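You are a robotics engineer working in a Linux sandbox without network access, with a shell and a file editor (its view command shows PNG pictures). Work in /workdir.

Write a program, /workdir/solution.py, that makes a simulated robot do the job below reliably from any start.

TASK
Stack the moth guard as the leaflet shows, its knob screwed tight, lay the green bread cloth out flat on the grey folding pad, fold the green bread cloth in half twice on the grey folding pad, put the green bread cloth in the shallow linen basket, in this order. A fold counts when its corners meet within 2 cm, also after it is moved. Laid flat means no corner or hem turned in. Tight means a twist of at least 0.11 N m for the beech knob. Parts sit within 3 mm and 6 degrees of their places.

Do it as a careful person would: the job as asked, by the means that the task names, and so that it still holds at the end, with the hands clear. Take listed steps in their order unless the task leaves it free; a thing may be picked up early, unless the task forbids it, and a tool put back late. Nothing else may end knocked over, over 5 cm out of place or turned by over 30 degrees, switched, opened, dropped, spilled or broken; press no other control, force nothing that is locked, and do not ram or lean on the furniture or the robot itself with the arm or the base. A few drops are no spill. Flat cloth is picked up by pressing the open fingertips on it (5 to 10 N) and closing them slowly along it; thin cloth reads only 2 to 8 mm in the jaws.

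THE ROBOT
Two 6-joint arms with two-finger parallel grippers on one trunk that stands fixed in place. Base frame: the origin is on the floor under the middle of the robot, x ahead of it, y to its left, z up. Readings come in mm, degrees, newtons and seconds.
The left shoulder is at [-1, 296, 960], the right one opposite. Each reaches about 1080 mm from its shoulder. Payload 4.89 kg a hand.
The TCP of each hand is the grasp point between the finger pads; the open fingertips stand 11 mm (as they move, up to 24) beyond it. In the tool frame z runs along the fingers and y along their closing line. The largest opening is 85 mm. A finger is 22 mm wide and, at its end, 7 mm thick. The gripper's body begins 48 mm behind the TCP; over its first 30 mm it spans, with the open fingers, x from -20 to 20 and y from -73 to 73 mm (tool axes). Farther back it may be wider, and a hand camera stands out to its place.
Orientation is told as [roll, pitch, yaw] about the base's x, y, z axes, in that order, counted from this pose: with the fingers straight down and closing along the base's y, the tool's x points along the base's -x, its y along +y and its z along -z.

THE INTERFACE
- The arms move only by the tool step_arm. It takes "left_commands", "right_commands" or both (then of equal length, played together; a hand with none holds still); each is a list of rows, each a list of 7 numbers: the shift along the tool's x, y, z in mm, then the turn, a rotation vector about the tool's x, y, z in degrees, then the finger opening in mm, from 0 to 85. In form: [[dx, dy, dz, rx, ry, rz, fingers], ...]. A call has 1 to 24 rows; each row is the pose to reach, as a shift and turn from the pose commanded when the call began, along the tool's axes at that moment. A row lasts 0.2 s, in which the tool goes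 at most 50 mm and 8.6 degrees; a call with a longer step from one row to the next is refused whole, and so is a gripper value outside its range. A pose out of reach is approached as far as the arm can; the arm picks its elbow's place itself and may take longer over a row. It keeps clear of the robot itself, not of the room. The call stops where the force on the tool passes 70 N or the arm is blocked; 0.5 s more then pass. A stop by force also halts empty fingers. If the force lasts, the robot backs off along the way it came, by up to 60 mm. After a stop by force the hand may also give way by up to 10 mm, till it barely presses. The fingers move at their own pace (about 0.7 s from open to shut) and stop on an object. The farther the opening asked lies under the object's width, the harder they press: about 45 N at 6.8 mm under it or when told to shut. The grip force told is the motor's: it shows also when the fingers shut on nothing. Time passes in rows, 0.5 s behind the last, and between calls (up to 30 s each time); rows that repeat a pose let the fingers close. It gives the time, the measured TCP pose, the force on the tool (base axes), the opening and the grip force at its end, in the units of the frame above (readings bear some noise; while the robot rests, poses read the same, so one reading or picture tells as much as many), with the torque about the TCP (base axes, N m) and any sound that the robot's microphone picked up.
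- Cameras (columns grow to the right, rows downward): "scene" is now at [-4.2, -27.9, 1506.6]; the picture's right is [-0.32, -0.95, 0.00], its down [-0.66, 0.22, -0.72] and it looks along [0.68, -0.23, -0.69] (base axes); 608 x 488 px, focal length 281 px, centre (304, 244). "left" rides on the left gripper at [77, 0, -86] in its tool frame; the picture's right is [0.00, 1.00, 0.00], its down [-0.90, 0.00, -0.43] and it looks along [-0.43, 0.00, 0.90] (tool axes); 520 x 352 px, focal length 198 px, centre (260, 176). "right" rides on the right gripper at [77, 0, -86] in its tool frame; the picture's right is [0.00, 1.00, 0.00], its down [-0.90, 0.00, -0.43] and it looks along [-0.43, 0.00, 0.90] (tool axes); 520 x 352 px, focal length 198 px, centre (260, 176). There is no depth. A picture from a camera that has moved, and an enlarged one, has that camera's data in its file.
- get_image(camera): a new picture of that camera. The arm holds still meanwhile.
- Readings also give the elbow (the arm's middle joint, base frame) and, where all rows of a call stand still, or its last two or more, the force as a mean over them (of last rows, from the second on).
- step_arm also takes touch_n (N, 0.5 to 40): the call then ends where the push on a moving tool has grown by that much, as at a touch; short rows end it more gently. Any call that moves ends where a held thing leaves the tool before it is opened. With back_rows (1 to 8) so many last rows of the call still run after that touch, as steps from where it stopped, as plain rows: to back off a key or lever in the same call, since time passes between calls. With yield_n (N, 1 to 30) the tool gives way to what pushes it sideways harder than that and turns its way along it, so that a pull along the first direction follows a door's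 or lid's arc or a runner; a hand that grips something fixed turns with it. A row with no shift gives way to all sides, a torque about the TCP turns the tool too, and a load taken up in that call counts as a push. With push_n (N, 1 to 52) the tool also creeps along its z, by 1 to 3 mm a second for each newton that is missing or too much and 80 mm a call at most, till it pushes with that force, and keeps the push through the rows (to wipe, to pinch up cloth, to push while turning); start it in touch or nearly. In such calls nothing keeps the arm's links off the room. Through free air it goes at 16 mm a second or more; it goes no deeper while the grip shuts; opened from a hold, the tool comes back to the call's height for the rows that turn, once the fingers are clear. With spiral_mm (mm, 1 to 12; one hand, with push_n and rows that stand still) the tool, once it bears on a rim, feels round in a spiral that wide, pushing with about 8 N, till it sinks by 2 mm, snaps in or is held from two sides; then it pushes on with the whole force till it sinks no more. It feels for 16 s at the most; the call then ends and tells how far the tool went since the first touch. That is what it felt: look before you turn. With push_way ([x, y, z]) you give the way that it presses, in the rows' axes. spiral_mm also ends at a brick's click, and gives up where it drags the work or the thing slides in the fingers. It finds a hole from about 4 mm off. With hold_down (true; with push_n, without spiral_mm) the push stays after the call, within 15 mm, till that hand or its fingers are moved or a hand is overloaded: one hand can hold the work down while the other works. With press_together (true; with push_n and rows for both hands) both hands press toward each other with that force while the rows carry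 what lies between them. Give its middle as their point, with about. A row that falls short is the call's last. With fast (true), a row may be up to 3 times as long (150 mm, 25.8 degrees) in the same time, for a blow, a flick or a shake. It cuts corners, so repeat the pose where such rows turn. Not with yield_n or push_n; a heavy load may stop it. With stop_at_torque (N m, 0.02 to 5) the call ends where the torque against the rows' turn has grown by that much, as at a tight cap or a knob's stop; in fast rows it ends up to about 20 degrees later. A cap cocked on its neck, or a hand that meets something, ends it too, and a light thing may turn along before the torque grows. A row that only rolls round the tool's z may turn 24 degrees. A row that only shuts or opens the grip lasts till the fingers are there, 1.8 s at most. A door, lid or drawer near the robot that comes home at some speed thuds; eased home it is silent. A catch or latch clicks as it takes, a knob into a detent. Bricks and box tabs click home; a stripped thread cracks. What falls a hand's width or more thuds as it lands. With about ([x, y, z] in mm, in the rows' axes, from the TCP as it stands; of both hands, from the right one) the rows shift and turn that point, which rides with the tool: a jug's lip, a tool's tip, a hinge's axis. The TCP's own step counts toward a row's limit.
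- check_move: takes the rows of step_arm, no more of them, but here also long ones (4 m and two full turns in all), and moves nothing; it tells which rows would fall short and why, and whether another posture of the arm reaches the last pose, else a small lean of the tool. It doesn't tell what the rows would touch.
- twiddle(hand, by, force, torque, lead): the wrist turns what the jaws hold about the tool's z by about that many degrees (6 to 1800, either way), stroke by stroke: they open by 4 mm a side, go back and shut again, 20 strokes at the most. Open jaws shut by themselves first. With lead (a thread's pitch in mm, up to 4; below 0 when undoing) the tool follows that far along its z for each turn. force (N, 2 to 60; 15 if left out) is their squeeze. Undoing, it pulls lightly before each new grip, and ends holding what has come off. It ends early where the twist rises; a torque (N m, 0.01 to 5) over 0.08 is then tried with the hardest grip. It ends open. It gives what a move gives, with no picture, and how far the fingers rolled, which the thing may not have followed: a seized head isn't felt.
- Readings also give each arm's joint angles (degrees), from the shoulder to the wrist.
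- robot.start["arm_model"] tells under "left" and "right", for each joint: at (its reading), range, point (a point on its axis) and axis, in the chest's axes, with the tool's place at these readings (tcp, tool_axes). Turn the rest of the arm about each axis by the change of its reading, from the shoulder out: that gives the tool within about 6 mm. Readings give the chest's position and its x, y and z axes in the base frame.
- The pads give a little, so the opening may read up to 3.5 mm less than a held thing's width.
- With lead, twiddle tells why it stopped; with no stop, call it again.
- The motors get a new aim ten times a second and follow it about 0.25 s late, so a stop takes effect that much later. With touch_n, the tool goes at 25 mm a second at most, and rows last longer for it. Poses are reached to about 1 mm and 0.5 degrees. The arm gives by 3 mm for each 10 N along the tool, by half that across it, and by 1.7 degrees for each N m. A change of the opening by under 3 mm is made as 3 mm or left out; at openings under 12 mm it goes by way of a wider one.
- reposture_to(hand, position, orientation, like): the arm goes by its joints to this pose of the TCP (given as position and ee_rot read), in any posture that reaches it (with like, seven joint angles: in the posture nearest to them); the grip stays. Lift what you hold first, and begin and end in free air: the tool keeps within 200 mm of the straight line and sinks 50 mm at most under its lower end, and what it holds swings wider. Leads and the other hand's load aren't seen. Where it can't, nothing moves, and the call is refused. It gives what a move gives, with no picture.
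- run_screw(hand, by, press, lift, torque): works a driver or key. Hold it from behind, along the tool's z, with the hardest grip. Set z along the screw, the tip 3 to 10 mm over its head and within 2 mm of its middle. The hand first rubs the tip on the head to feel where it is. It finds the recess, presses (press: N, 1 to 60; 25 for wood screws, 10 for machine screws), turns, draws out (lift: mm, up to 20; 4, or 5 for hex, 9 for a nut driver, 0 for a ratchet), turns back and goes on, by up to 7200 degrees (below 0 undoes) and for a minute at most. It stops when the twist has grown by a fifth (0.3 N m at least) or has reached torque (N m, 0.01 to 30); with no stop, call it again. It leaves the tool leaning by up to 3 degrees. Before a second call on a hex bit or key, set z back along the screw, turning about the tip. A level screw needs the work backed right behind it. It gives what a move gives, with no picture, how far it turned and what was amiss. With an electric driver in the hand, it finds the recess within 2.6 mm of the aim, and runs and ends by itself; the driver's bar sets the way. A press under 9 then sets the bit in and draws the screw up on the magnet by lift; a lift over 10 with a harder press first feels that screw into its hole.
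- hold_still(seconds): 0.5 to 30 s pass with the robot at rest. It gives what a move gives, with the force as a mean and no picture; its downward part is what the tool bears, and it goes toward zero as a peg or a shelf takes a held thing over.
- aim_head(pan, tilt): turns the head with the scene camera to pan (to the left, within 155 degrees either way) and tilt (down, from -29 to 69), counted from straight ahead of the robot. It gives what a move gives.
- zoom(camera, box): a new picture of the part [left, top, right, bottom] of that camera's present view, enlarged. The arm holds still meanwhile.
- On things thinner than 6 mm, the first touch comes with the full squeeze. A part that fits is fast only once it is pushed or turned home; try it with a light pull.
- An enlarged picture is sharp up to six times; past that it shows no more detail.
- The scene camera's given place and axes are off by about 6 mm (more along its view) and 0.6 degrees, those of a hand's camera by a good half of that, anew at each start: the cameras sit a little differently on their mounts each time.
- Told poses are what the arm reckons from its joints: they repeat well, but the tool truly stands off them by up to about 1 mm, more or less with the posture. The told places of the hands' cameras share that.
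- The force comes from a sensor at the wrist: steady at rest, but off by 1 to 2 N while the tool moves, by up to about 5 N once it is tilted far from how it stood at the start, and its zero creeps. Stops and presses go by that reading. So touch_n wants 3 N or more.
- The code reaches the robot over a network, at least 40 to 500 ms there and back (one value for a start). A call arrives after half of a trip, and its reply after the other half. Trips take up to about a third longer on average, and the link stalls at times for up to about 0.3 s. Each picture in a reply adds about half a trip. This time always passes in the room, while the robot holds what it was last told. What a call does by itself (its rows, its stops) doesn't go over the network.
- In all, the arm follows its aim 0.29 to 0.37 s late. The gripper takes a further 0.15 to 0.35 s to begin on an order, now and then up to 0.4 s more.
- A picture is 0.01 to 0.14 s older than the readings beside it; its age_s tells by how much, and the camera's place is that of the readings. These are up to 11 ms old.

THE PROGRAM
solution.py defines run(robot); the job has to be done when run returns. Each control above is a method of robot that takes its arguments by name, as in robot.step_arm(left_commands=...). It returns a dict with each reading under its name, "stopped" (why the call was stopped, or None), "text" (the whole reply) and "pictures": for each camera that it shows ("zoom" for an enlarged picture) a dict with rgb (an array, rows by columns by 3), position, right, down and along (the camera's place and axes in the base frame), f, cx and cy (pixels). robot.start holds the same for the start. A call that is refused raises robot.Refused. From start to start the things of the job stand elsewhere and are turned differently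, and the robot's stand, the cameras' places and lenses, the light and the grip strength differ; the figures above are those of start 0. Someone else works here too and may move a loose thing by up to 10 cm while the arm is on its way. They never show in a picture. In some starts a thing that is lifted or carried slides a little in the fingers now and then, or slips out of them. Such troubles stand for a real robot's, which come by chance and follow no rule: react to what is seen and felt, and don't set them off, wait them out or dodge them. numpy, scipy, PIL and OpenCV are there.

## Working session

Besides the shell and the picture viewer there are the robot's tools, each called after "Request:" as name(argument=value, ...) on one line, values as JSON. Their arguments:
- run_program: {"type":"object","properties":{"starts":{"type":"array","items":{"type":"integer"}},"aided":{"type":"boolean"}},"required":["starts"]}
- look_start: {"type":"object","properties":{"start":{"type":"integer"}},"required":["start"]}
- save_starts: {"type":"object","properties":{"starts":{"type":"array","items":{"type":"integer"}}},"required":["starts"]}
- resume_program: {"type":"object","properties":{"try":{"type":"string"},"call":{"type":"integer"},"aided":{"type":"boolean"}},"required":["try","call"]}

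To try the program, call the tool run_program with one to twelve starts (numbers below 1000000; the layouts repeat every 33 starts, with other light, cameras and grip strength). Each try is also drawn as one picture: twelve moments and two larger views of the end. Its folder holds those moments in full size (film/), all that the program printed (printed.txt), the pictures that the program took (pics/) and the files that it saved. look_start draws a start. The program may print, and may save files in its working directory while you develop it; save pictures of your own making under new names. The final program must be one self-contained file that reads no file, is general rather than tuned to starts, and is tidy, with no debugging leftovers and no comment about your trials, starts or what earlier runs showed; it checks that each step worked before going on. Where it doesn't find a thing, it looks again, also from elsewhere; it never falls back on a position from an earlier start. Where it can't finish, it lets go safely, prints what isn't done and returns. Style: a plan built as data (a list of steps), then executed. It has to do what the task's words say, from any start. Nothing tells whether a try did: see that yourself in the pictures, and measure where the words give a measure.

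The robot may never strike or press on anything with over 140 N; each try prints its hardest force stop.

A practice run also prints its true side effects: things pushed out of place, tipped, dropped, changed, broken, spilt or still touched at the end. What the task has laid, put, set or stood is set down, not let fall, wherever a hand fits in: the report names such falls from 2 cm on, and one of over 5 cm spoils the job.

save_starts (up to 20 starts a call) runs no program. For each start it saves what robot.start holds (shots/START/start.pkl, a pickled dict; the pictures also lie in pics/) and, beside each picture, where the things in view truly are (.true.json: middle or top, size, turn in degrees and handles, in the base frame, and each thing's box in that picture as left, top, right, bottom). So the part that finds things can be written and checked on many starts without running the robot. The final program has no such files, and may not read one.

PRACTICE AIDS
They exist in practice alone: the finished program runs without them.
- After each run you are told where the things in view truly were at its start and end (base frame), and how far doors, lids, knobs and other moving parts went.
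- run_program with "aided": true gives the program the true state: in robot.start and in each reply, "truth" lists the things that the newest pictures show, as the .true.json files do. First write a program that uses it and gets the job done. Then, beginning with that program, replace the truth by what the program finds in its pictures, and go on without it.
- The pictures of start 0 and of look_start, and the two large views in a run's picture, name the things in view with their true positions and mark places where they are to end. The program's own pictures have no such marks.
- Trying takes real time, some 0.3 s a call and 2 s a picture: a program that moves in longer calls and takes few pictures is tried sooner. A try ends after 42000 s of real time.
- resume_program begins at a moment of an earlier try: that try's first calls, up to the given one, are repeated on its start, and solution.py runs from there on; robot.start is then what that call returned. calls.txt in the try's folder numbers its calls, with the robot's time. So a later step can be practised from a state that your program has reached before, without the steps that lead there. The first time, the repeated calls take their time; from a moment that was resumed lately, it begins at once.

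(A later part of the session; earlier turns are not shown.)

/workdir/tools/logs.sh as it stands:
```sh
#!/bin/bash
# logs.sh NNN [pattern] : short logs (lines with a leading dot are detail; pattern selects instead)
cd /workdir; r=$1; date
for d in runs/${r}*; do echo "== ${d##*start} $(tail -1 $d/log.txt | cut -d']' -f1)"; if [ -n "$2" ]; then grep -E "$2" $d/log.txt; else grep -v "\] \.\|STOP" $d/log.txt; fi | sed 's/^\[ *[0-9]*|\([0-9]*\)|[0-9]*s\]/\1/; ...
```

Request:
run_program(starts=[330,332,334,335,343,354,358,346], aided=true)

```text
start 330: the program ran to its end; ended at 1546 s after 708 calls; force stops 3, the hardest at 89 N; side effects: lc cloth is still touched; picture: runs/032_start330/film.png
truly, at the start (base frame, mm): moth guard foot middle [761.0, -116.0, 822.0], turned -96.0 degrees; cedar ring middle [662.0, 85.0, 754.0], turned 116.0 degrees; lavender capsule middle [777.0, -36.0, 761.0], turned -61.0 degrees; cedar ring middle [609.0, -9.0, 754.0], turned -119.0 degrees; lavender capsule middle [892.0, 15.0, 761.0], turned -96.0 degrees; cedar ring middle [740.0, 32.0, 757.0], turned -96.0 degrees; lavender capsule middle [906.0, -79.0, 761.0], turned -84.0 degrees; cedar ring middle [674.0, -121.0, 757.0], turned 64.0 degrees; beech knob middle [835.0, -121.0, 763.0], turned -119.0 degrees; green bread cloth middle [778.0, -380.0, 767.0], its own corners [[874.0, -388.0, 757.0], [796.0, -458.0, 743.0], [716.0, -422.0, 754.0], [815.0, -299.0, 773.0]], 22% lying open; grey folding pad top [775.0, -399.0, 742.0], turned -96.0 degrees; basket top [708.0, -753.0, 747.0], turned -87.0 degrees; moth guard board middle [768.0, -51.0, 746.0], turned -96.0 degrees
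truly, at the end (base frame, mm): moth guard foot middle [761.0, -116.0, 822.0], turned -96.0 degrees; cedar ring middle [760.0, -116.0, 841.0], turned 88.0 degrees; lavender capsule middle [760.0, -115.0, 790.0], turned -65.0 degrees; cedar ring middle [760.0, -116.0, 807.0], turned -111.0 degrees; lavender capsule middle [760.0, -116.0, 824.0], turned -86.0 degrees; cedar ring middle [761.0, -116.0, 772.0], turned -96.0 degrees; cedar ring middle [760.0, -116.0, 876.0], turned 57.0 degrees; beech knob middle [835.0, -121.0, 763.0], turned -119.0 degrees; green bread cloth middle [715.0, -393.0, 750.0], its own corners [[611.0, -153.0, 771.0], [628.0, -451.0, 743.0], [875.0, -595.0, 743.0], [614.0, -458.0, 743.0]], 42% lying open; grey folding pad top [775.0, -399.0, 742.0], turned -96.0 degrees; moth guard board middle [768.0, -51.0, 746.0], turned -96.0 degrees; shallow linen basket middle [708.0, -753.0, 764.0], turned -87.0 degrees; moth guard leaflet middle [1062.0, -401.0, 875.0], turned -111.0 degrees; clothes peg board middle [871.0, -32.0, 426.0], turned -96.0 degrees

start 332: the program ran to its end; ended at 1082 s after 546 calls; force stops 0; side effects: none; picture: runs/032_start332/film.png
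truly, at the start (base frame, mm): moth guard foot middle [757.0, -122.0, 828.0], turned -97.0 degrees; cedar ring middle [661.0, 95.0, 756.0], turned -42.0 degrees; lavender capsule middle [757.0, -31.0, 763.0], turned 110.0 degrees; cedar ring middle [687.0, -37.0, 759.0], turned 77.0 degrees; lavender capsule middle [888.0, 20.0, 763.0], turned -97.0 degrees; cedar ring middle [740.0, 38.0, 759.0], turned -97.0 degrees; lavender capsule middle [879.0, -60.0, 763.0], turned -97.0 degrees; cedar ring middle [640.0, -157.0, 759.0], turned 170.0 degrees; beech knob middle [865.0, -139.0, 765.0], turned -97.0 degrees; green bread cloth middle [723.0, -377.0, 768.0], its own corners [[824.0, -370.0, 745.0], [741.0, -442.0, 744.0], [617.0, -385.0, 744.0], [751.0, -319.0, 774.0]], 22% lying open; basket top [654.0, -794.0, 748.0], turned -97.0 degrees; moth guard board middle [766.0, -52.0, 748.0], turned -97.0 degrees; shallow linen basket middle [654.0, -794.0, 765.0], turned -97.0 degrees
truly, at the end (base frame, mm): moth guard foot middle [757.0, -121.0, 828.0], turned -97.0 degrees; cedar ring middle [757.0, -122.0, 849.0], turned -76.0 degrees; lavender capsule middle [757.0, -121.0, 794.0], turned 110.0 degrees; cedar ring middle [757.0, -121.0, 775.0], turned 76.0 degrees; lavender capsule middle [757.0, -121.0, 867.0], turned -116.0 degrees; cedar ring middle [757.0, -122.0, 885.0], turned -111.0 degrees; lavender capsule middle [757.0, -121.0, 830.0], turned -77.0 degrees; cedar ring middle [758.0, -121.0, 812.0], turned -179.0 degrees; beech knob middle [757.0, -121.0, 905.0], turned -91.0 degrees; green bread cloth middle [698.0, -408.0, 744.0], its own corners [[536.0, -209.0, 735.0], [504.0, -559.0, 728.0], [855.0, -611.0, 744.0], [896.0, -250.0, 744.0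]], 100% lying open; grey folding pad top [770.0, -399.0, 743.0], turned -97.0 degrees; basket top [654.0, -794.0, 748.0], turned -97.0 degrees

start 334: the program ran to its end; ended at 1642 s after 715 calls; force stops 4, the hardest at 99 N; side effects: none; picture: runs/032_start334/film.png
truly, at the start (base frame, mm): moth guard foot middle [772.0, -105.0, 817.0], turned -92.0 degrees; cedar ring middle [672.0, 94.0, 744.0], turned -104.0 degrees; lavender capsule middle [875.0, -54.0, 752.0], turned -66.0 degrees; cedar ring middle [655.0, 0.0, 747.0], turned -96.0 degrees; lavender capsule middle [872.0, 41.0, 752.0], turned -92.0 degrees; cedar ring middle [740.0, 43.0, 747.0], turned -92.0 degrees; lavender capsule middle [752.0, -28.0, 752.0], turned 37.0 degrees; cedar ring middle [625.0, -135.0, 747.0], turned -109.0 degrees; beech knob middle [908.0, -115.0, 753.0], turned -15.0 degrees; green bread cloth middle [829.0, -358.0, 760.0], its own corners [[917.0, -319.0, 734.0], [850.0, -423.0, 732.0], [738.0, -404.0, 732.0], [838.0, -268.0, 780.0]], 21% lying open; grey folding pad top [813.0, -378.0, 731.0], turned -89.0 degrees; basket top [766.0, -743.0, 737.0], turned -85.0 degrees; moth guard board middle [775.0, -39.0, 736.0], turned -92.0 degrees
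truly, at the end (base frame, mm): moth guard foot middle [773.0, -104.0, 817.0], turned -92.0 degrees; cedar ring middle [772.0, -104.0, 876.0], turned -114.0 degrees; lavender capsule middle [772.0, -104.0, 857.0], turned -81.0 degrees; cedar ring middle [772.0, -104.0, 838.0], turned -81.0 degrees; lavender capsule middle [772.0, -104.0, 820.0], turned -105.0 degrees; cedar ring middle [773.0, -104.0, 764.0], turned -82.0 degrees; lavender capsule middle [773.0, -104.0, 782.0], turned 38.0 degrees; cedar ring middle [772.0, -104.0, 801.0], turned -98.0 degrees; beech knob middle [840.0, -124.0, 753.0], turned -17.0 degrees; green bread cloth middle [790.0, -392.0, 736.0], its own corners [[572.0, -523.0, 730.0], [680.0, -180.0, 741.0], [1019.0, -300.0, 732.0], [841.0, -503.0, 742.0]], 78% lying open; grey folding pad top [813.0, -378.0, 731.0], turned -89.0 degrees; basket top [827.0, -639.0, 737.0], turned -99.0 degrees; moth guard leaflet middle [1113.0, -363.0, 864.0], turned -90.0 degrees

start 335: the program ran to its end; ended at 567 s after 254 calls; force stops 0; side effects: none; picture: runs/032_start335/film.png
truly, at the start (base frame, mm): moth guard foot middle [779.0, 155.0, 835.0], turned -84.0 degrees; cedar ring middle [608.0, 326.0, 761.0], turned -2.0 degrees; lavender capsule middle [777.0, 230.0, 768.0], turned 152.0 degrees; cedar ring middle [614.0, 226.0, 762.0], turned -75.0 degrees; lavender capsule middle [882.0, 309.0, 768.0], turned -84.0 degrees; cedar ring middle [727.0, 293.0, 764.0], turned -84.0 degrees; lavender capsule middle [871.0, 219.0, 768.0], turned -149.0 degrees; cedar ring middle [699.0, 91.0, 762.0], turned -172.0 degrees; beech knob middle [892.0, 162.0, 769.0], turned -84.0 degrees; green bread cloth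 middle [839.0, -112.0, 773.0], its own corners [[950.0, -66.0, 748.0], [889.0, -185.0, 748.0], [728.0, -164.0, 748.0], [847.0, -25.0, 792.0]], 23% lying open; basket top [850.0, -530.0, 752.0], turned -85.0 degrees; moth guard board middle [772.0, 219.0, 752.0], turned -84.0 degrees
truly, at the end (base frame, mm): moth guard foot middle [779.0, 155.0, 835.0], turned -84.0 degrees; cedar ring middle [625.0, 278.0, 764.0], turned -8.0 degrees; lavender capsule middle [779.0, 154.0, 800.0], turned 161.0 degrees; cedar ring middle [613.0, 224.0, 762.0], turned -73.0 degrees; lavender capsule middle [882.0, 309.0, 768.0], turned -84.0 degrees; cedar ring middle [779.0, 154.0, 781.0], turned -85.0 degrees; lavender capsule middle [871.0, 219.0, 768.0], turned -149.0 degrees; cedar ring middle [700.0, 92.0, 762.0], turned -173.0 degrees; beech knob middle [892.0, 162.0, 769.0], turned -84.0 degrees; green bread cloth middle [835.0, -529.0, 759.0], its own corners [[747.0, -606.0, 766.0], [765.0, -621.0, 758.0], [766.0, -625.0, 756.0], [798.0, -566.0, 753.0]], 25% lying open; grey folding pad top [859.0, -120.0, 748.0], turned -84.0 degrees; basket top [850.0, -530.0, 752.0], turned -85.0 degrees

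start 343: the program ran to its end; ended at 1061 s after 463 calls; force stops 0; side effects: none; picture: runs/032_start343/film.png
truly, at the start (base frame, mm): moth guard foot middle [784.0, -60.0, 827.0], turned -85.0 degrees; cedar ring middle [644.0, 95.0, 754.0], turned -72.0 degrees; lavender capsule middle [811.0, 87.0, 758.0], turned -139.0 degrees; cedar ring middle [624.0, 1.0, 752.0], turned -102.0 degrees; lavender capsule middle [907.0, 109.0, 758.0], turned 1.0 degrees; cedar ring middle [734.0, 90.0, 754.0], turned -85.0 degrees; lavender capsule middle [890.0, 25.0, 758.0], turned -85.0 degrees; cedar ring middle [701.0, -74.0, 754.0], turned -150.0 degrees; beech knob middle [892.0, -55.0, 760.0], turned -85.0 degrees; green bread cloth middle [874.0, -309.0, 762.0], its own corners [[961.0, -269.0, 741.0], [915.0, -359.0, 738.0], [772.0, -381.0, 738.0], [871.0, -215.0, 781.0]], 23% lying open; grey folding pad top [854.0, -330.0, 738.0], turned -85.0 degrees; basket top [812.0, -706.0, 743.0], turned -92.0 degrees
truly, at the end (base frame, mm): moth guard foot middle [784.0, -60.0, 827.0], turned -85.0 degrees; cedar ring middle [784.0, -60.0, 849.0], turned -63.0 degrees; lavender capsule middle [783.0, -60.0, 791.0], turned -151.0 degrees; cedar ring middle [784.0, -59.0, 810.0], turned -96.0 degrees; lavender capsule middle [784.0, -60.0, 868.0], turned 0.0 degrees; cedar ring middle [784.0, -60.0, 887.0], turned -111.0 degrees; lavender capsule middle [784.0, -60.0, 829.0], turned -59.0 degrees; cedar ring middle [783.0, -60.0, 771.0], turned -151.0 degrees; beech knob middle [784.0, -60.0, 908.0], turned 47.0 degrees; green bread cloth middle [811.0, -704.0, 750.0], its own corners [[731.0, -785.0, 744.0], [728.0, -778.0, 746.0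], [739.0, -792.0, 744.0], [754.0, -759.0, 744.0]], 25% lying open; grey folding pad top [854.0, -330.0, 738.0], turned -85.0 degrees; basket top [812.0, -706.0, 743.0], turned -92.0 degrees

start 354: the program ran to its end; ended at 1472 s after 614 calls; force stops 2, the hardest at 70 N; side effects: lc cloth is still touched; picture: runs/032_start354/film.png
truly, at the start (base frame, mm): moth guard foot middle [768.0, 97.0, 828.0], turned 138.0 degrees; cedar ring middle [649.0, 255.0, 759.0], turned -11.0 degrees; lavender capsule middle [814.0, 250.0, 763.0], turned -84.0 degrees; cedar ring middle [670.0, 150.0, 759.0], turned -84.0 degrees; lavender capsule middle [878.0, 247.0, 763.0], turned 43.0 degrees; cedar ring middle [738.0, 186.0, 759.0], turned 73.0 degrees; lavender capsule middle [939.0, 147.0, 761.0], turned -46.0 degrees; cedar ring middle [663.0, 33.0, 759.0], turned -54.0 degrees; beech knob middle [872.0, 89.0, 764.0], turned -109.0 degrees; green bread cloth middle [831.0, -159.0, 770.0], its own corners [[913.0, -141.0, 757.0], [854.0, -226.0, 744.0], [730.0, -217.0, 744.0], [853.0, -87.0, 781.0]], 19% lying open; basket top [874.0, -539.0, 748.0], turned -75.0 degrees; moth guard board middle [783.0, 162.0, 747.0], turned -84.0 degrees
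truly, at the end (base frame, mm): moth guard foot middle [768.0, 97.0, 828.0], turned 137.0 degrees; cedar ring middle [768.0, 96.0, 812.0], turned -22.0 degrees; lavender capsule middle [768.0, 96.0, 794.0], turned -85.0 degrees; cedar ring middle [769.0, 97.0, 885.0], turned -120.0 degrees; lavender capsule middle [768.0, 96.0, 830.0], turned 38.0 degrees; cedar ring middle [768.0, 97.0, 775.0], turned 63.0 degrees; lavender capsule middle [769.0, 96.0, 867.0], turned -50.0 degrees; cedar ring middle [768.0, 96.0, 849.0], turned -35.0 degrees; beech knob middle [768.0, 97.0, 905.0], turned 91.0 degrees; green bread cloth middle [748.0, -154.0, 1199.0], its own corners [[719.0, -176.0, 1178.0], [765.0, -75.0, 1048.0], [699.0, -208.0, 1228.0], [711.0, -228.0, 1098.0]], 12% lying open; grey folding pad top [863.0, -177.0, 743.0], turned -84.0 degrees; basket top [1118.0, -348.0, 748.0], turned -9.0 degrees; moth guard board middle [783.0, 162.0, 747.0], turned -84.0 degrees

start 358: the program ran to its end; ended at 1243 s after 495 calls; force stops 0; side effects: none; picture: runs/032_start358/film.png
truly, at the start (base frame, mm): moth guard foot middle [812.0, 92.0, 835.0], turned -5.0 degrees; cedar ring middle [659.0, 278.0, 764.0], turned -59.0 degrees; lavender capsule middle [878.0, 241.0, 770.0], turned 170.0 degrees; cedar ring middle [707.0, 161.0, 766.0], turned -3.0 degrees; lavender capsule middle [823.0, 173.0, 770.0], turned 21.0 degrees; cedar ring middle [750.0, 244.0, 766.0], turned -87.0 degrees; lavender capsule middle [903.0, 175.0, 770.0], turned -87.0 degrees; cedar ring middle [671.0, 55.0, 766.0], turned 104.0 degrees; beech knob middle [905.0, 107.0, 771.0], turned -65.0 degrees; green bread cloth middle [893.0, -160.0, 774.0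], its own corners [[987.0, -129.0, 770.0], [934.0, -228.0, 751.0], [779.0, -188.0, 751.0], [915.0, -21.0, 751.0]], 23% lying open; grey folding pad top [856.0, -178.0, 750.0], turned -87.0 degrees; basket top [809.0, -562.0, 755.0], turned -83.0 degrees; shallow linen basket middle [809.0, -562.0, 772.0], turned -83.0 degrees; moth guard board middle [791.0, 164.0, 754.0], turned -87.0 degrees
truly, at the end (base frame, mm): moth guard foot middle [812.0, 93.0, 835.0], turned -5.0 degrees; cedar ring middle [811.0, 93.0, 819.0], turned -48.0 degrees; lavender capsule middle [812.0, 93.0, 838.0], turned 151.0 degrees; cedar ring middle [811.0, 93.0, 782.0], turned -2.0 degrees; lavender capsule middle [812.0, 93.0, 801.0], turned 29.0 degrees; cedar ring middle [811.0, 93.0, 893.0], turned -110.0 degrees; lavender capsule middle [811.0, 93.0, 875.0], turned -76.0 degrees; cedar ring middle [812.0, 93.0, 856.0], turned 114.0 degrees; beech knob middle [812.0, 93.0, 914.0], turned -30.0 degrees; green bread cloth middle [791.0, -563.0, 762.0], its own corners [[697.0, -632.0, 759.0], [711.0, -648.0, 756.0], [728.0, -663.0, 761.0], [727.0, -660.0, 762.0]], 25% lying open; grey folding pad top [856.0, -178.0, 750.0], turned -87.0 degrees; basket top [809.0, -562.0, 755.0], turned -83.0 degrees

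start 346: the program ran to its end; ended at 943 s after 434 calls; force stops 0; side effects: lc cloth on the floor; picture: runs/032_start346/film.png
truly, at the start (base frame, mm): moth guard foot middle [794.0, 45.0, 827.0], turned -88.0 degrees; cedar ring middle [676.0, 192.0, 762.0], turned -88.0 degrees; lavender capsule middle [922.0, 194.0, 766.0], turned 41.0 degrees; cedar ring middle [697.0, 91.0, 762.0], turned -39.0 degrees; lavender capsule middle [767.0, 193.0, 766.0], turned 98.0 degrees; cedar ring middle [787.0, 124.0, 762.0], turned 116.0 degrees; lavender capsule middle [932.0, 79.0, 766.0], turned -60.0 degrees; cedar ring middle [634.0, -5.0, 758.0], turned 70.0 degrees; beech knob middle [719.0, 2.0, 767.0], turned 113.0 degrees; green bread cloth middle [811.0, -217.0, 776.0], its own corners [[898.0, -199.0, 758.0], [824.0, -286.0, 747.0], [724.0, -253.0, 751.0], [854.0, -150.0, 790.0]], 18% lying open; basket top [819.0, -630.0, 751.0], turned -72.0 degrees; moth guard board middle [792.0, 113.0, 751.0], turned -88.0 degrees
truly, at the end (base frame, mm): moth guard foot middle [795.0, 45.0, 827.0], turned -89.0 degrees; cedar ring middle [795.0, 45.0, 846.0], turned -99.0 degrees; lavender capsule middle [795.0, 44.0, 829.0], turned 35.0 degrees; cedar ring middle [795.0, 45.0, 881.0], turned -49.0 degrees; lavender capsule middle [795.0, 44.0, 795.0], turned 98.0 degrees; cedar ring middle [794.0, 44.0, 777.0], turned 101.0 degrees; lavender capsule middle [795.0, 45.0, 864.0], turned -35.0 degrees; cedar ring middle [795.0, 44.0, 812.0], turned 72.0 degrees; beech knob middle [795.0, 45.0, 900.0], turned 172.0 degrees; green bread cloth middle [526.0, 85.0, 16.0], its own corners [[438.0, 131.0, 13.0], [551.0, 76.0, 41.0],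 [585.0, -81.0, 7.0], [455.0, 146.0, 7.0]], 32% lying open; grey folding pad top [847.0, -230.0, 746.0], turned -88.0 degrees; basket top [819.0, -630.0, 751.0], turned -72.0 degrees
```

```bash
cd /workdir && tools/logs.sh 032
```

```text
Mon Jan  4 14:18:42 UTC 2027
== 330 [5403|708|1546s
60 look ring [-0.2,0.3] tilt 14 -6.41|103 look ring [-1.1,0.7] tilt 15 -81.55|130 look sule [-0.1,-0.8] tilt 0 173.44|165 ## stack part 7, a cedar ring: rod is not where it was.|193 ## screw knob tight: stopped in row 9 (left hand): force on tool passed its limit at 84 N (readings are from after th|200 look knob [-0.2,-3.1] tilt 0 None|201 ## screw knob tight: stopped in row 10 (left hand): force on tool passed its limit at 89 N (readings are from after t|209 ## screw knob tight: stopped in row 10 (left hand): force on tool passed its limit at 84 N (readings are from after t|211 LEFT ['screw kn']|225 open 0.22|238 took 282 l1/32 r3/64|242 ## lay cloth out flat: stopped in row 6 (left hand): held thing left tool; commanded pose is now measured one.|251 open 0.20|264 took 201 l3/24 r0/29|276 took 404 l3/24 r1/20|279 str 492 l3/24 r1/20|292 str 274 l3/24 r0/14|307 ## lay cloth out flat: cloth is not in sight.|318 open 0.18|331 took 273 l1/14 r2/79|343 took 410 l1/15 r3/9|346 str 496 l1/15 r3/10|359 str 262 l1/14 r0/13|384 open 0.94 [355,356,344,367] sk1 bl40 rg37 0.63 17|395 str 323 l1/4 r0/15|412 open 0.98 [358,364,353,362] sk1 bl18 rg18 0.87 11|423 str 326 l1/7 r0/18|440 open 0.99 [359,365,356,364] sk1 bl15 rg16 0.86 5|440 ## lay cloth out flat: cloth does not come to lie flat.|445 open 0.99 [359,365,356,363] sk1 bl16 rg16 0.87 5|453 ## lay cloth out flat: stopped in row 3 (right hand): held thing left tool; commanded pose is now measured one.|463 open 0.17|482 took 328 l3/26 r1/32|494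 took 406 l3/27 r1/22|497 str 499 l3/27 r1/22|510 str 288 l3/27 r0/12|535 open 0.47|548 took 243 l3/26 r0/110|560 took 410 l3/25 r1/51|563 str 479 l3/24 r1/47|576 str 300 l3/25 r2/18|591 ## lay cloth out flat: cloth is not in sight.|602 open 0.18|615 took 234 l1/44 r3/87|626 SHORT right hand out of reach, appro row 3 (row 3: arm would meet robot's body; short by 24.0 mm and 2.0 degrees)|626 ## lay cloth out flat: a hand did not reach its place.|636 open 0.21|649 took 188 l0/14 r1/98|667 took 355 l0/12 r2/29|685 took 362 l0/27 r2/28|697 took 413 l0/27 r2/18|700 str 507 l0/27 r2/17|708 TIME
== 332 [3354|546|1082s
59 look ring [1.6,0.4] tilt 0 66.20|102 look ring [0.2,0.1] tilt 14 -78.88|211 GUARD done|211 knob -12.00 [0,0,77]|211 LEFT []|224 open 0.22|237 took 208 l0/36 r3/59|249 took 367 l0/35 r2/38|252 str 487 l0/35 r2/39|265 str 268 l0/32 r1/19|282 open 0.76 [285,369,288,338] sk17 bl15 rg19 0.77 1|294 str 253 l0/23 r1/19|338 took 281 l0/20 r2/175|350 took 381 l0/18 r2/29|353 str 497 l0/19 r2/27|366 str 299 l0/19 r1/36|383 FLAT 0.98 [355,366,359,363] sk8 bl8 rg8 0.97 3|387 FLAT 0.98 [354,366,359,363] sk9 bl7 rg7 0.99 3|396 SHORT right hand out of reach, appro row 21 (row 21: arm would meet robot's body; short by 25.0 mm and 0.0 degrees)|396 ## fold cloth in half: a hand did not reach its place.|399 SHORT right hand out of reach, appro row 1 (row 1: arm would meet robot's body; short by 36.0 mm and 0.0 degrees)|400 SHORT right hand out of reach, appro row 1 (row 1: arm would meet robot's body; short by 36.0 mm and 0.0 degrees)|401 SHORT right hand out of reach, appro row 1 (row 1: arm would meet robot's body; short by 36.0 mm and 0.0 degrees)|405 open 0.98 [355,353,360,361] sk12 bl6 rg7 0.48 1|405 ## fold cloth in half: cloth does not lie flat.|418 FLAT 1.00 [354,366,361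,364] sk5 bl7 rg7 0.99 3|422 FLAT 1.00 [354,365,361,364] sk7 bl7 rg7 0.98 3|431 SHORT right hand out of reach, appro row 21 (row 21: arm would meet robot's body; short by 20.0 mm and 0.0 degrees)|431 ## fold cloth in half: a hand did not reach its place.|434 SHORT right hand out of reach, appro row 1 (row 1: arm would meet robot's body; short by 36.0 mm and 0.0 degrees)|435 SHORT right hand out of reach, appro row 1 (row 1: arm would meet robot's body; short by 36.0 mm and 0.0 degrees)|436 SHORT right hand out of reach, appro row 1 (row 1: arm would meet robot's body; short by 36.0 mm and 0.0 degrees)|440 open 0.99 [355,353,361,361] sk12 bl5 rg7 0.49 1|440 ## fold cloth in half: cloth does not lie flat.|453 FLAT 1.00 [354,365,361,364] sk6 bl7 rg6 0.98 3|457 FLAT 1.00 [354,365,361,364] sk6 bl7 rg6 0.99 3|466 SHORT right hand out of reach, appro row 21 (row 21: arm would meet robot's body; short by 20.0 mm and 0.0 degrees)|466 ## fold cloth in half: a hand did not reach its place.|469 SHORT right hand out of reach, appro row 1 (row 1: arm would meet robot's body; short by 36.0 mm and 0.0 degrees)|470 SHORT right hand out of reach, appro row 1 (row 1: arm would meet robot's body; short by 36.0 mm and 0.0 degrees)|471 SHORT right hand out of reach, appro row 1 (row 1: arm would meet robot's body; short by 36.0 mm and 0.0 degrees)|475 open 1.00 [356,353,363,361] sk12 bl5 rg8 0.55 1|475 ## fold cloth in half: cloth does not lie flat.|488 FLAT 1.00 [354,366,361,365] sk5 bl7 rg6 0.99 3|492 FLAT 1.00 [354,365,361,365] sk6 bl7 rg6 0.98 3|501 SHORT right hand out of reach, appro row 21 (row 21: arm would meet robot's body; short by 20.0 mm and 0.0 degrees)|501 ## fold cloth in half: a hand did not reach its place.|504 SHORT right hand out of reach, appro row 1 (row 1: arm would meet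 robot's body; short by 36.0 mm and 0.0 degrees)|505 SHORT right hand out of reach, appro row 1 (row 1: arm would meet robot's body; short by 36.0 mm and 0.0 degrees)|506 SHORT right hand out of reach, appro row 1 (row 1: arm would meet robot's body; short by 36.0 mm and 0.0 degrees)|510 open 0.99 [356,353,362,361] sk11 bl5 rg7 0.48 1|510 ## fold cloth in half: cloth does not lie flat.|523 FLAT 1.00 [354,365,361,365] sk5 bl7 rg7 0.98 3|527 FLAT 1.00 [354,365,361,364] sk6 bl7 rg7 0.98 3|536 SHORT right hand out of reach, appro row 21 (row 21: arm would meet robot's body; short by 21.0 mm and 0.0 degrees)|536 ## fold cloth in half: a hand did not reach its place.|539 SHORT right hand out of reach, appro row 1 (row 1: arm would meet robot's body; short by 36.0 mm and 0.0 degrees)|540 SHORT right hand out of reach, appro row 1 (row 1: arm would meet robot's body; short by 36.0 mm and 0.0 degrees)|541 SHORT right hand out of reach, appro row 1 (row 1: arm would meet robot's body; short by 36.0 mm and 0.0 degrees)|545 open 1.00 [355,352,362,362] sk12 bl5 rg8 0.52 1|545 ## fold cloth in half: cloth does not lie flat.|546 LEFT ['lay clot']
== 334 [5400|715|1642s
60 look ring [1.3,-0.1] tilt 0 37.59|155 look ring [-0,0.4] tilt 13 -91.00|180 ## screw knob tight: stopped in row 10 (left hand): force on tool passed its limit at 99 N (readings are from after t|186 ## screw knob tight: stopped in row 19 (left hand): force on tool passed its limit at 98 N (readings are from after t|192 ## screw knob tight: stopped in row 19 (left hand): force on tool passed its limit at 85 N (readings are from after t|194 LEFT ['screw kn']|207 open 0.21|220 took 180 l0/20 r2/123|232 took 368 l0/20 r2/35|235 str 476 l0/22 r2/35|248 str 314 l0/22 r3/44|273 open 0.98 [352,370,355,362] sk6 bl14 rg10 0.93 22|284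 str 325 l0/18 r3/14|301 FLAT 0.98 [356,368,358,364] sk12 bl10 rg7 0.99 22|305 FLAT 0.98 [356,368,358,363] sk11 bl10 rg7 0.99 22|329 FOLD 2 est 18 [363,182,372,175] sk1 bl5 rg4|329    true [11,17] [[36,165],[53,169],[39,-183],[39,-193]]|333 FOLD 2 est 18 [363,182,372,175] sk1 bl5 rg4|333    true [11,17] [[36,165],[53,169],[39,-183],[39,-193]]|341 FOLD 2 est 7 [182,364,179,364] sk4 bl4 rg5|341    true [10,28] [[19,-51],[12,-24],[368,-55],[378,-54]]|363 FOLD 4 est 22 [193,179,185,184] sk6 bl7 rg5|363    true 35 [[6,-16],[-4,18],[1,5],[-3,-7]]|369 FOLD 4 est 22 [193,179,185,184] sk7 bl7 rg4|369    true 35 [[6,-16],[-4,18],[1,5],[-3,-7]]|383 FOLD 4 est 1178 [407,513,410,723] sk2 bl86 rg168|383    true 124 [[11,-53],[-5,-17],[-10,-1],[4,71]]|383 ## put cloth in basket: corners of cloth do not meet.|388 FOLD 2 est 332 [47,175,74,167] sk6 bl5 rg7|388    true [17,40] [[129,-456],[113,-420],[108,-404],[121,-332]]|388 ## fold cloth in half again: corners of cloth do not meet.|393 open 0.24|393 ## fold cloth in half: cloth does not lie flat.|398 open 0.24|417 took 320 l2/25 r0/112|429 took 380 l2/25 r0/28|432 str 489 l2/24 r0/25|434 ## lay cloth out flat: stopped in row 12 (right hand): force on tool passed its limit at 77 N (readings are from afte|443 open 0.24|468 took 313 l0/12 r2/57|480 took 414 l0/12 r2/33|483 str 500 l0/11 r2/30|496 str 303 l0/10 r3/1|508 SHORT right hand out of reach, appro row 10 (row 10: joint 3 at its end (1 is at shoulder); short by 36.0 mm and 0.0 degrees)|508 ## lay cloth out flat: a hand did not reach its place.|519 open 0.16|538 took 94 l2/54 r3/61|550 took 385 l2/54 r0/21|553 str 456 l2/53 r0/22|566 str 273 l2/53 r1/24|591 open 0.76 [294,369,295,345] sk57 bl20 rg31 0.36 20|603 str 319 l2/18 r1/18|641 took 234 l1/15 r3/211|653 took 414 l1/20 r3/40|656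 str 497 l1/28 r3/39|669 str 335 l1/27 r0/12|694 ## lay cloth out flat: cloth does not come to lie flat.|715 TIME
== 335 [1920|254|566s
61 look ring [-0.6,0.2] tilt 14 -47.17|66 ## stack part 3, a cedar ring: stopped in row 8 (left hand): held thing left tool; commanded pose is now measured one|72 look ring [-0.1,-0.5] tilt 17 -22.07|75 ## stack part 3, a cedar ring: a finger came down on cedar ring.|81 look ring [0.4,-0.7] tilt 17 -21.66|84 ## stack part 3, a cedar ring: a finger came down on cedar ring.|86 LEFT ['stack part 3']|99 open 0.23|118 took 141 l2/44 r3/115|130 took 409 l2/42 r0/36|133 str 495 l2/40 r0/35|147 str 285 l2/41 r3/17|172 FLAT 0.98 [349,369,362,359] sk12 bl9 rg7 0.99 0|176 FLAT 0.98 [348,367,362,360] sk10 bl10 rg8 0.98 0|199 FOLD 2 est 7 [367,179,370,180] sk0 bl4 rg4|199    true [4,7] [[40,-208],[50,153],[43,156],[40,-204]]|203 FOLD 2 est 7 [367,179,370,181] sk0 bl4 rg4|203    true [4,7] [[40,-208],[50,153],[43,156],[40,-204]]|211 FOLD 2 est 18 [178,369,182,347] sk12 bl9 rg8|211    true [5,6] [[372,-65],[13,-16],[10,-21],[368,-63]]|233 FOLD 4 est 24 [185,188,188,182] sk8 bl6 rg5|233    true 33 [[-6,12],[-4,3],[-5,-4],[16,-11]]|239 FOLD 4 est 24 [185,187,188,181] sk9 bl7 rg5|239    true 33 [[-6,12],[-4,3],[-5,-4],[16,-11]]|253 FOLD 4 est 30 [167,178,191,179] sk2 bl6 rg10|253    true 67 [[-22,1],[-6,-16],[-5,-20],[33,35]]|254 LEFT []
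== 343 [3451|463|1061s
60 look ring [-0.4,-1.3] tilt 16 4.95|86 look sule [0.4,-0.6] tilt 0 -156.22|90 ## stack part 4, a lavender capsule: lavender capsule is not in jaws.|122 look ring [-0,-0.7] tilt 0 -37.32|148 look sule [-0,-1.6] tilt 0 -153.97|238 GUARD done|238 knob -12.00 [0,0,81]|238 LEFT []|251 open 0.23|270 took 271 l1/18 r3/113|282 took 394 l1/21 r3/25|285 str 500 l1/22 r3/25|298 str 322 l1/21 r2/15|336 took 233 l2/34 r1/205|348 took 399 l2/31 r0/55|351 str 499 l2/32 r0/56|364 str 287 l2/31 r3/34|381 FLAT 0.99 [350,367,361,361] sk9 bl3 rg7 0.95 15|385 FLAT 0.99 [350,367,361,361] sk8 bl3 rg6 0.95 15|408 FOLD 2 est 8 [367,181,371,180] sk1 bl7 rg6|408    true [5,16] [[49,-196],[60,165],[46,158],[52,-200]]|412 FOLD 2 est 9 [367,181,371,180] sk1 bl6 rg5|412    true [5,16] [[49,-196],[60,165],[46,158],[52,-200]]|420 FOLD 2 est 7 [183,365,179,365] sk7 bl7 rg5|420    true [6,17] [[370,-58],[11,-25],[18,-41],[374,-53]]|442 FOLD 4 est 17 [183,188,187,174] sk11 bl8 rg5|442    true 27 [[6,-2],[-13,10],[-5,-5],[11,-3]]|448 FOLD 4 est 17 [183,188,187,174] sk11 bl8 rg5|448    true 27 [[6,-2],[-13,10],[-5,-5],[11,-3]]|462 FOLD 4 est 25 [171,182,192,178] sk4 bl9 rg7|462    true 36 [[-8,-6],[-10,1],[-0,-14],[18,18]]|463 LEFT []
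== 346 [2965|434|943s
61 look ring [-0.5,-0.1] tilt 14 32.13|121 look sule [0.1,-1.4] tilt 0 -178.01|211 GUARD done|211 knob -10.00 [0,0,73]|211 LEFT []|224 open 0.18|237 took 175 l1/25 r3/75|255 took 305 l1/23 r3/24|267 took 408 l1/49 r3/22|285 took 337 l1/51 r3/25|288 str 464 l1/48 r3/27|301 str 276 l1/47 r2/15|323 SHORT right hand out of reach, appro row 10 (row 10: joint 3 at its end (1 is at shoulder); short by 38.0 mm and 0.0 degrees)|323 ## lay cloth out flat: a hand did not reach its place.|333 SHORT right hand out of reach, appro row 10 (row 10: joint 3 at its end (1 is at shoulder); short by 38.0 mm and 0.0 degrees)|333 ## lay cloth out flat: a hand did not reach its place.|343 SHORT right hand out of reach, appro row 10 (row 10: joint 3 at its end (1 is at shoulder); short by 38.0 mm and 0.0 degrees)|343 ## lay cloth out flat: a hand did not reach its place.|353 SHORT right hand out of reach, appro row 10 (row 10: joint 3 at its end (1 is at shoulder); short by 38.0 mm and 0.0 degrees)|353 ## lay cloth out flat: a hand did not reach its place.|363 SHORT right hand out of reach, appro row 10 (row 10: joint 3 at its end (1 is at shoulder); short by 38.0 mm and 0.0 degrees)|363 ## lay cloth out flat: a hand did not reach its place.|373 SHORT right hand out of reach, appro row 10 (row 10: joint 3 at its end (1 is at shoulder); short by 38.0 mm and 0.0 degrees)|373 ## lay cloth out flat: a hand did not reach its place.|383 SHORT right hand out of reach, appro row 10 (row 10: joint 3 at its end (1 is at shoulder); short by 38.0 mm and 0.0 degrees)|383 ## lay cloth out flat: a hand did not reach its place.|393 SHORT right hand out of reach, appro row 10 (row 10: joint 3 at its end (1 is at shoulder); short by 38.0 mm and 0.0 degrees)|393 ## lay cloth out flat: a hand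 did not reach its place.|403 SHORT right hand out of reach, appro row 10 (row 10: joint 3 at its end (1 is at shoulder); short by 38.0 mm and 0.0 degrees)|403 ## lay cloth out flat: a hand did not reach its place.|413 SHORT right hand out of reach, appro row 10 (row 10: joint 3 at its end (1 is at shoulder); short by 38.0 mm and 0.0 degrees)|413 ## lay cloth out flat: a hand did not reach its place.|423 SHORT right hand out of reach, appro row 10 (row 10: joint 3 at its end (1 is at shoulder); short by 38.0 mm and 0.0 degrees)|423 ## lay cloth out flat: a hand did not reach its place.|433 SHORT right hand out of reach, appro row 10 (row 10: joint 3 at its end (1 is at shoulder); short by 38.0 mm and 0.0 degrees)|433 ## lay cloth out flat: a hand did not reach its place.|434 LEFT ['lay clot']
== 354 [5404|614|1472s
60 look ring [0.5,-0.1] tilt 0 -46.46|104 look ring [-0.6,-0.1] tilt 0 58.19|131 look sule [-1.7,0.1] tilt 21 -174.67|222 GUARD done|222 knob -11.00 [0,0,77]|222 LEFT []|235 open 0.19|248 took 216 l0/52 r2/129|260 took 393 l0/52 r2/21|263 str 490 l0/52 r2/21|264 ## lay cloth out flat: stopped in row 20 (right hand): force on tool passed its limit at 70 N (readings are from afte|273 open 0.29|286 took 265 l2/18 r3/106|298 took 409 l2/19 r0/32|301 str 498 l2/17 r0/33|303 ## lay cloth out flat: stopped in row 13 (right hand): arm was blocked (forearm on something outside); commanded pose is |312 open 0.20|325 took 230 l0/32 r3/120|337 took 407 l0/55 r2/47|340 str 499 l0/49 r2/46|354 str 471 l0/49 r2/21|369 ## lay cloth out flat: cloth is not in sight.|379 open 0.19|397 SHORT right hand out of reach, appro row 2 (row 2: joint 3 at its end (1 is at shoulder); short by 26.0 mm and 0.0 degrees)|397 ## lay cloth out flat: a hand did not reach its place.|406 open 0.19|419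 took 250 l2/18 r3/100|431 took 383 l2/18 r0/22|434 str 487 l2/18 r0/22|435 ## lay cloth out flat: a hand did not reach its place.|445 open 0.20|463 SHORT right hand out of reach, appro row 2 (row 2: joint 3 at its end (1 is at shoulder); short by 10.0 mm and 0.0 degrees)|471 took 339 l0/28 r2/101|483 took 404 l0/28 r2/24|486 str 496 l0/27 r2/24|487 ## lay cloth out flat: stopped in row 24 (right hand): force on tool passed its limit at 70 N (readings are from afte|493 open 0.37|512 took 315 l3/20 r1/127|524 took 400 l3/21 r1/43|527 str 473 l3/21 r1/45|540 str 308 l3/23 r2/15|578 took 221 l1/21 r0/182|590 took 379 l1/22 r3/32|593 str 458 l1/20 r3/26|594 ## lay cloth out flat: a hand did not reach its place.|604 open 0.26|614 TIME
== 358 [4229|495|1242s
60 look ring [0.3,0.1] tilt 18 -58.39|103 look ring [1.4,0.9] tilt 0 50.85|214 GUARD done|214 knob -11.00 [0,0,79]|214 LEFT []|227 open 0.23|246 took 169 l0/39 r3/127|258 took 426 l0/41 r2/16|261 str 498 l0/40 r2/18|274 str 291 l0/40 r3/13|289 ## lay cloth out flat: cloth is not in sight.|299 open 0.17|312 took 238 l2/39 r0/71|324 took 395 l2/38 r0/31|327 str 496 l2/39 r0/30|340 str 271 l2/38 r1/6|357 open 0.98 [353,364,355,363] sk9 bl31 rg22 0.88 13|368 str 310 l2/15 r1/7|385 open 0.99 [351,364,358,362] sk7 bl11 rg7 0.94 13|396 str 311 l2/18 r1/5|413 FLAT 0.99 [352,363,358,363] sk6 bl10 rg7 0.94 13|417 FLAT 0.99 [352,363,358,363] sk6 bl10 rg7 0.95 13|440 FOLD 2 est 7 [361,181,367,182] sk0 bl5 rg4|440    true [5,25] [[26,-177],[46,-170],[50,180],[54,181]]|444 FOLD 2 est 6 [362,181,366,181] sk1 bl5 rg4|444    true [5,25] [[26,-177],[46,-170],[50,180],[54,181]]|452 FOLD 2 est 7 [181,357,180,367] sk10 bl3 rg4|452    true [4,25] [[373,-51],[365,-31],[16,-45],[16,-41]]|474 FOLD 4 est 11 [184,183,185,184] sk2 bl5 rg4|474    true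 20 [[-4,10],[10,-0],[-2,-7],[-3,-3]]|480 FOLD 4 est 11 [184,183,185,184] sk2 bl4 rg4|480    true 20 [[-4,10],[10,-0],[-2,-7],[-3,-3]]|494 FOLD 4 est 18 [179,180,186,170] sk10 bl13 rg12|494    true 44 [[-18,20],[-5,3],[12,-13],[11,-10]]|495 LEFT []
```

```bash
cd /workdir && wc -l src/*.py exp/*.py tools/* && ls runs | tail -20
```

```text
   328 src/a_base.py
   157 src/b_room.py
   190 src/c_see.py
   155 src/d_outline.py
    61 src/dev.py
   355 src/e_guard.py
   309 src/f_cloth.py
   133 src/g_fold.py
    50 src/h_plan.py
    13 exp/_room.py
    12 exp/all.py
    23 exp/c1.py
    59 exp/c2.py
    30 exp/common.py
    36 exp/e1.py
    34 exp/e2.py
    81 exp/e3.py
    80 exp/e4.py
    39 exp/f1.py
    18 exp/f2.py
    32 exp/f3.py
    18 exp/f4.py
    13 exp/f5.py
    62 exp/fc.py
   104 exp/g1.py
    15 exp/g2.py
    35 exp/g3.py
    23 exp/g4.py
    67 exp/log.py
   227 exp/old_f_cloth.py
     8 tools/calls.py
     2 tools/dev.sh
     2 tools/final.sh
    31 tools/lib.py
     4 tools/logs.sh
     3 tools/mk.sh
    13 tools/mont.py
    11 tools/pinches.py
    21 tools/res.sh
    23 tools/showout.py
     4 tools/sub.py
    22 tools/tops.py
  2903 total
020_start12
021_start12
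022_start12
023_start12
024_start12
025_start12
026_start12
027_start12
028_start12
029_start12
030_start12
031_start12
032_start330
032_start332
032_start334
032_start335
032_start343
032_start346
032_start354
032_start358
```

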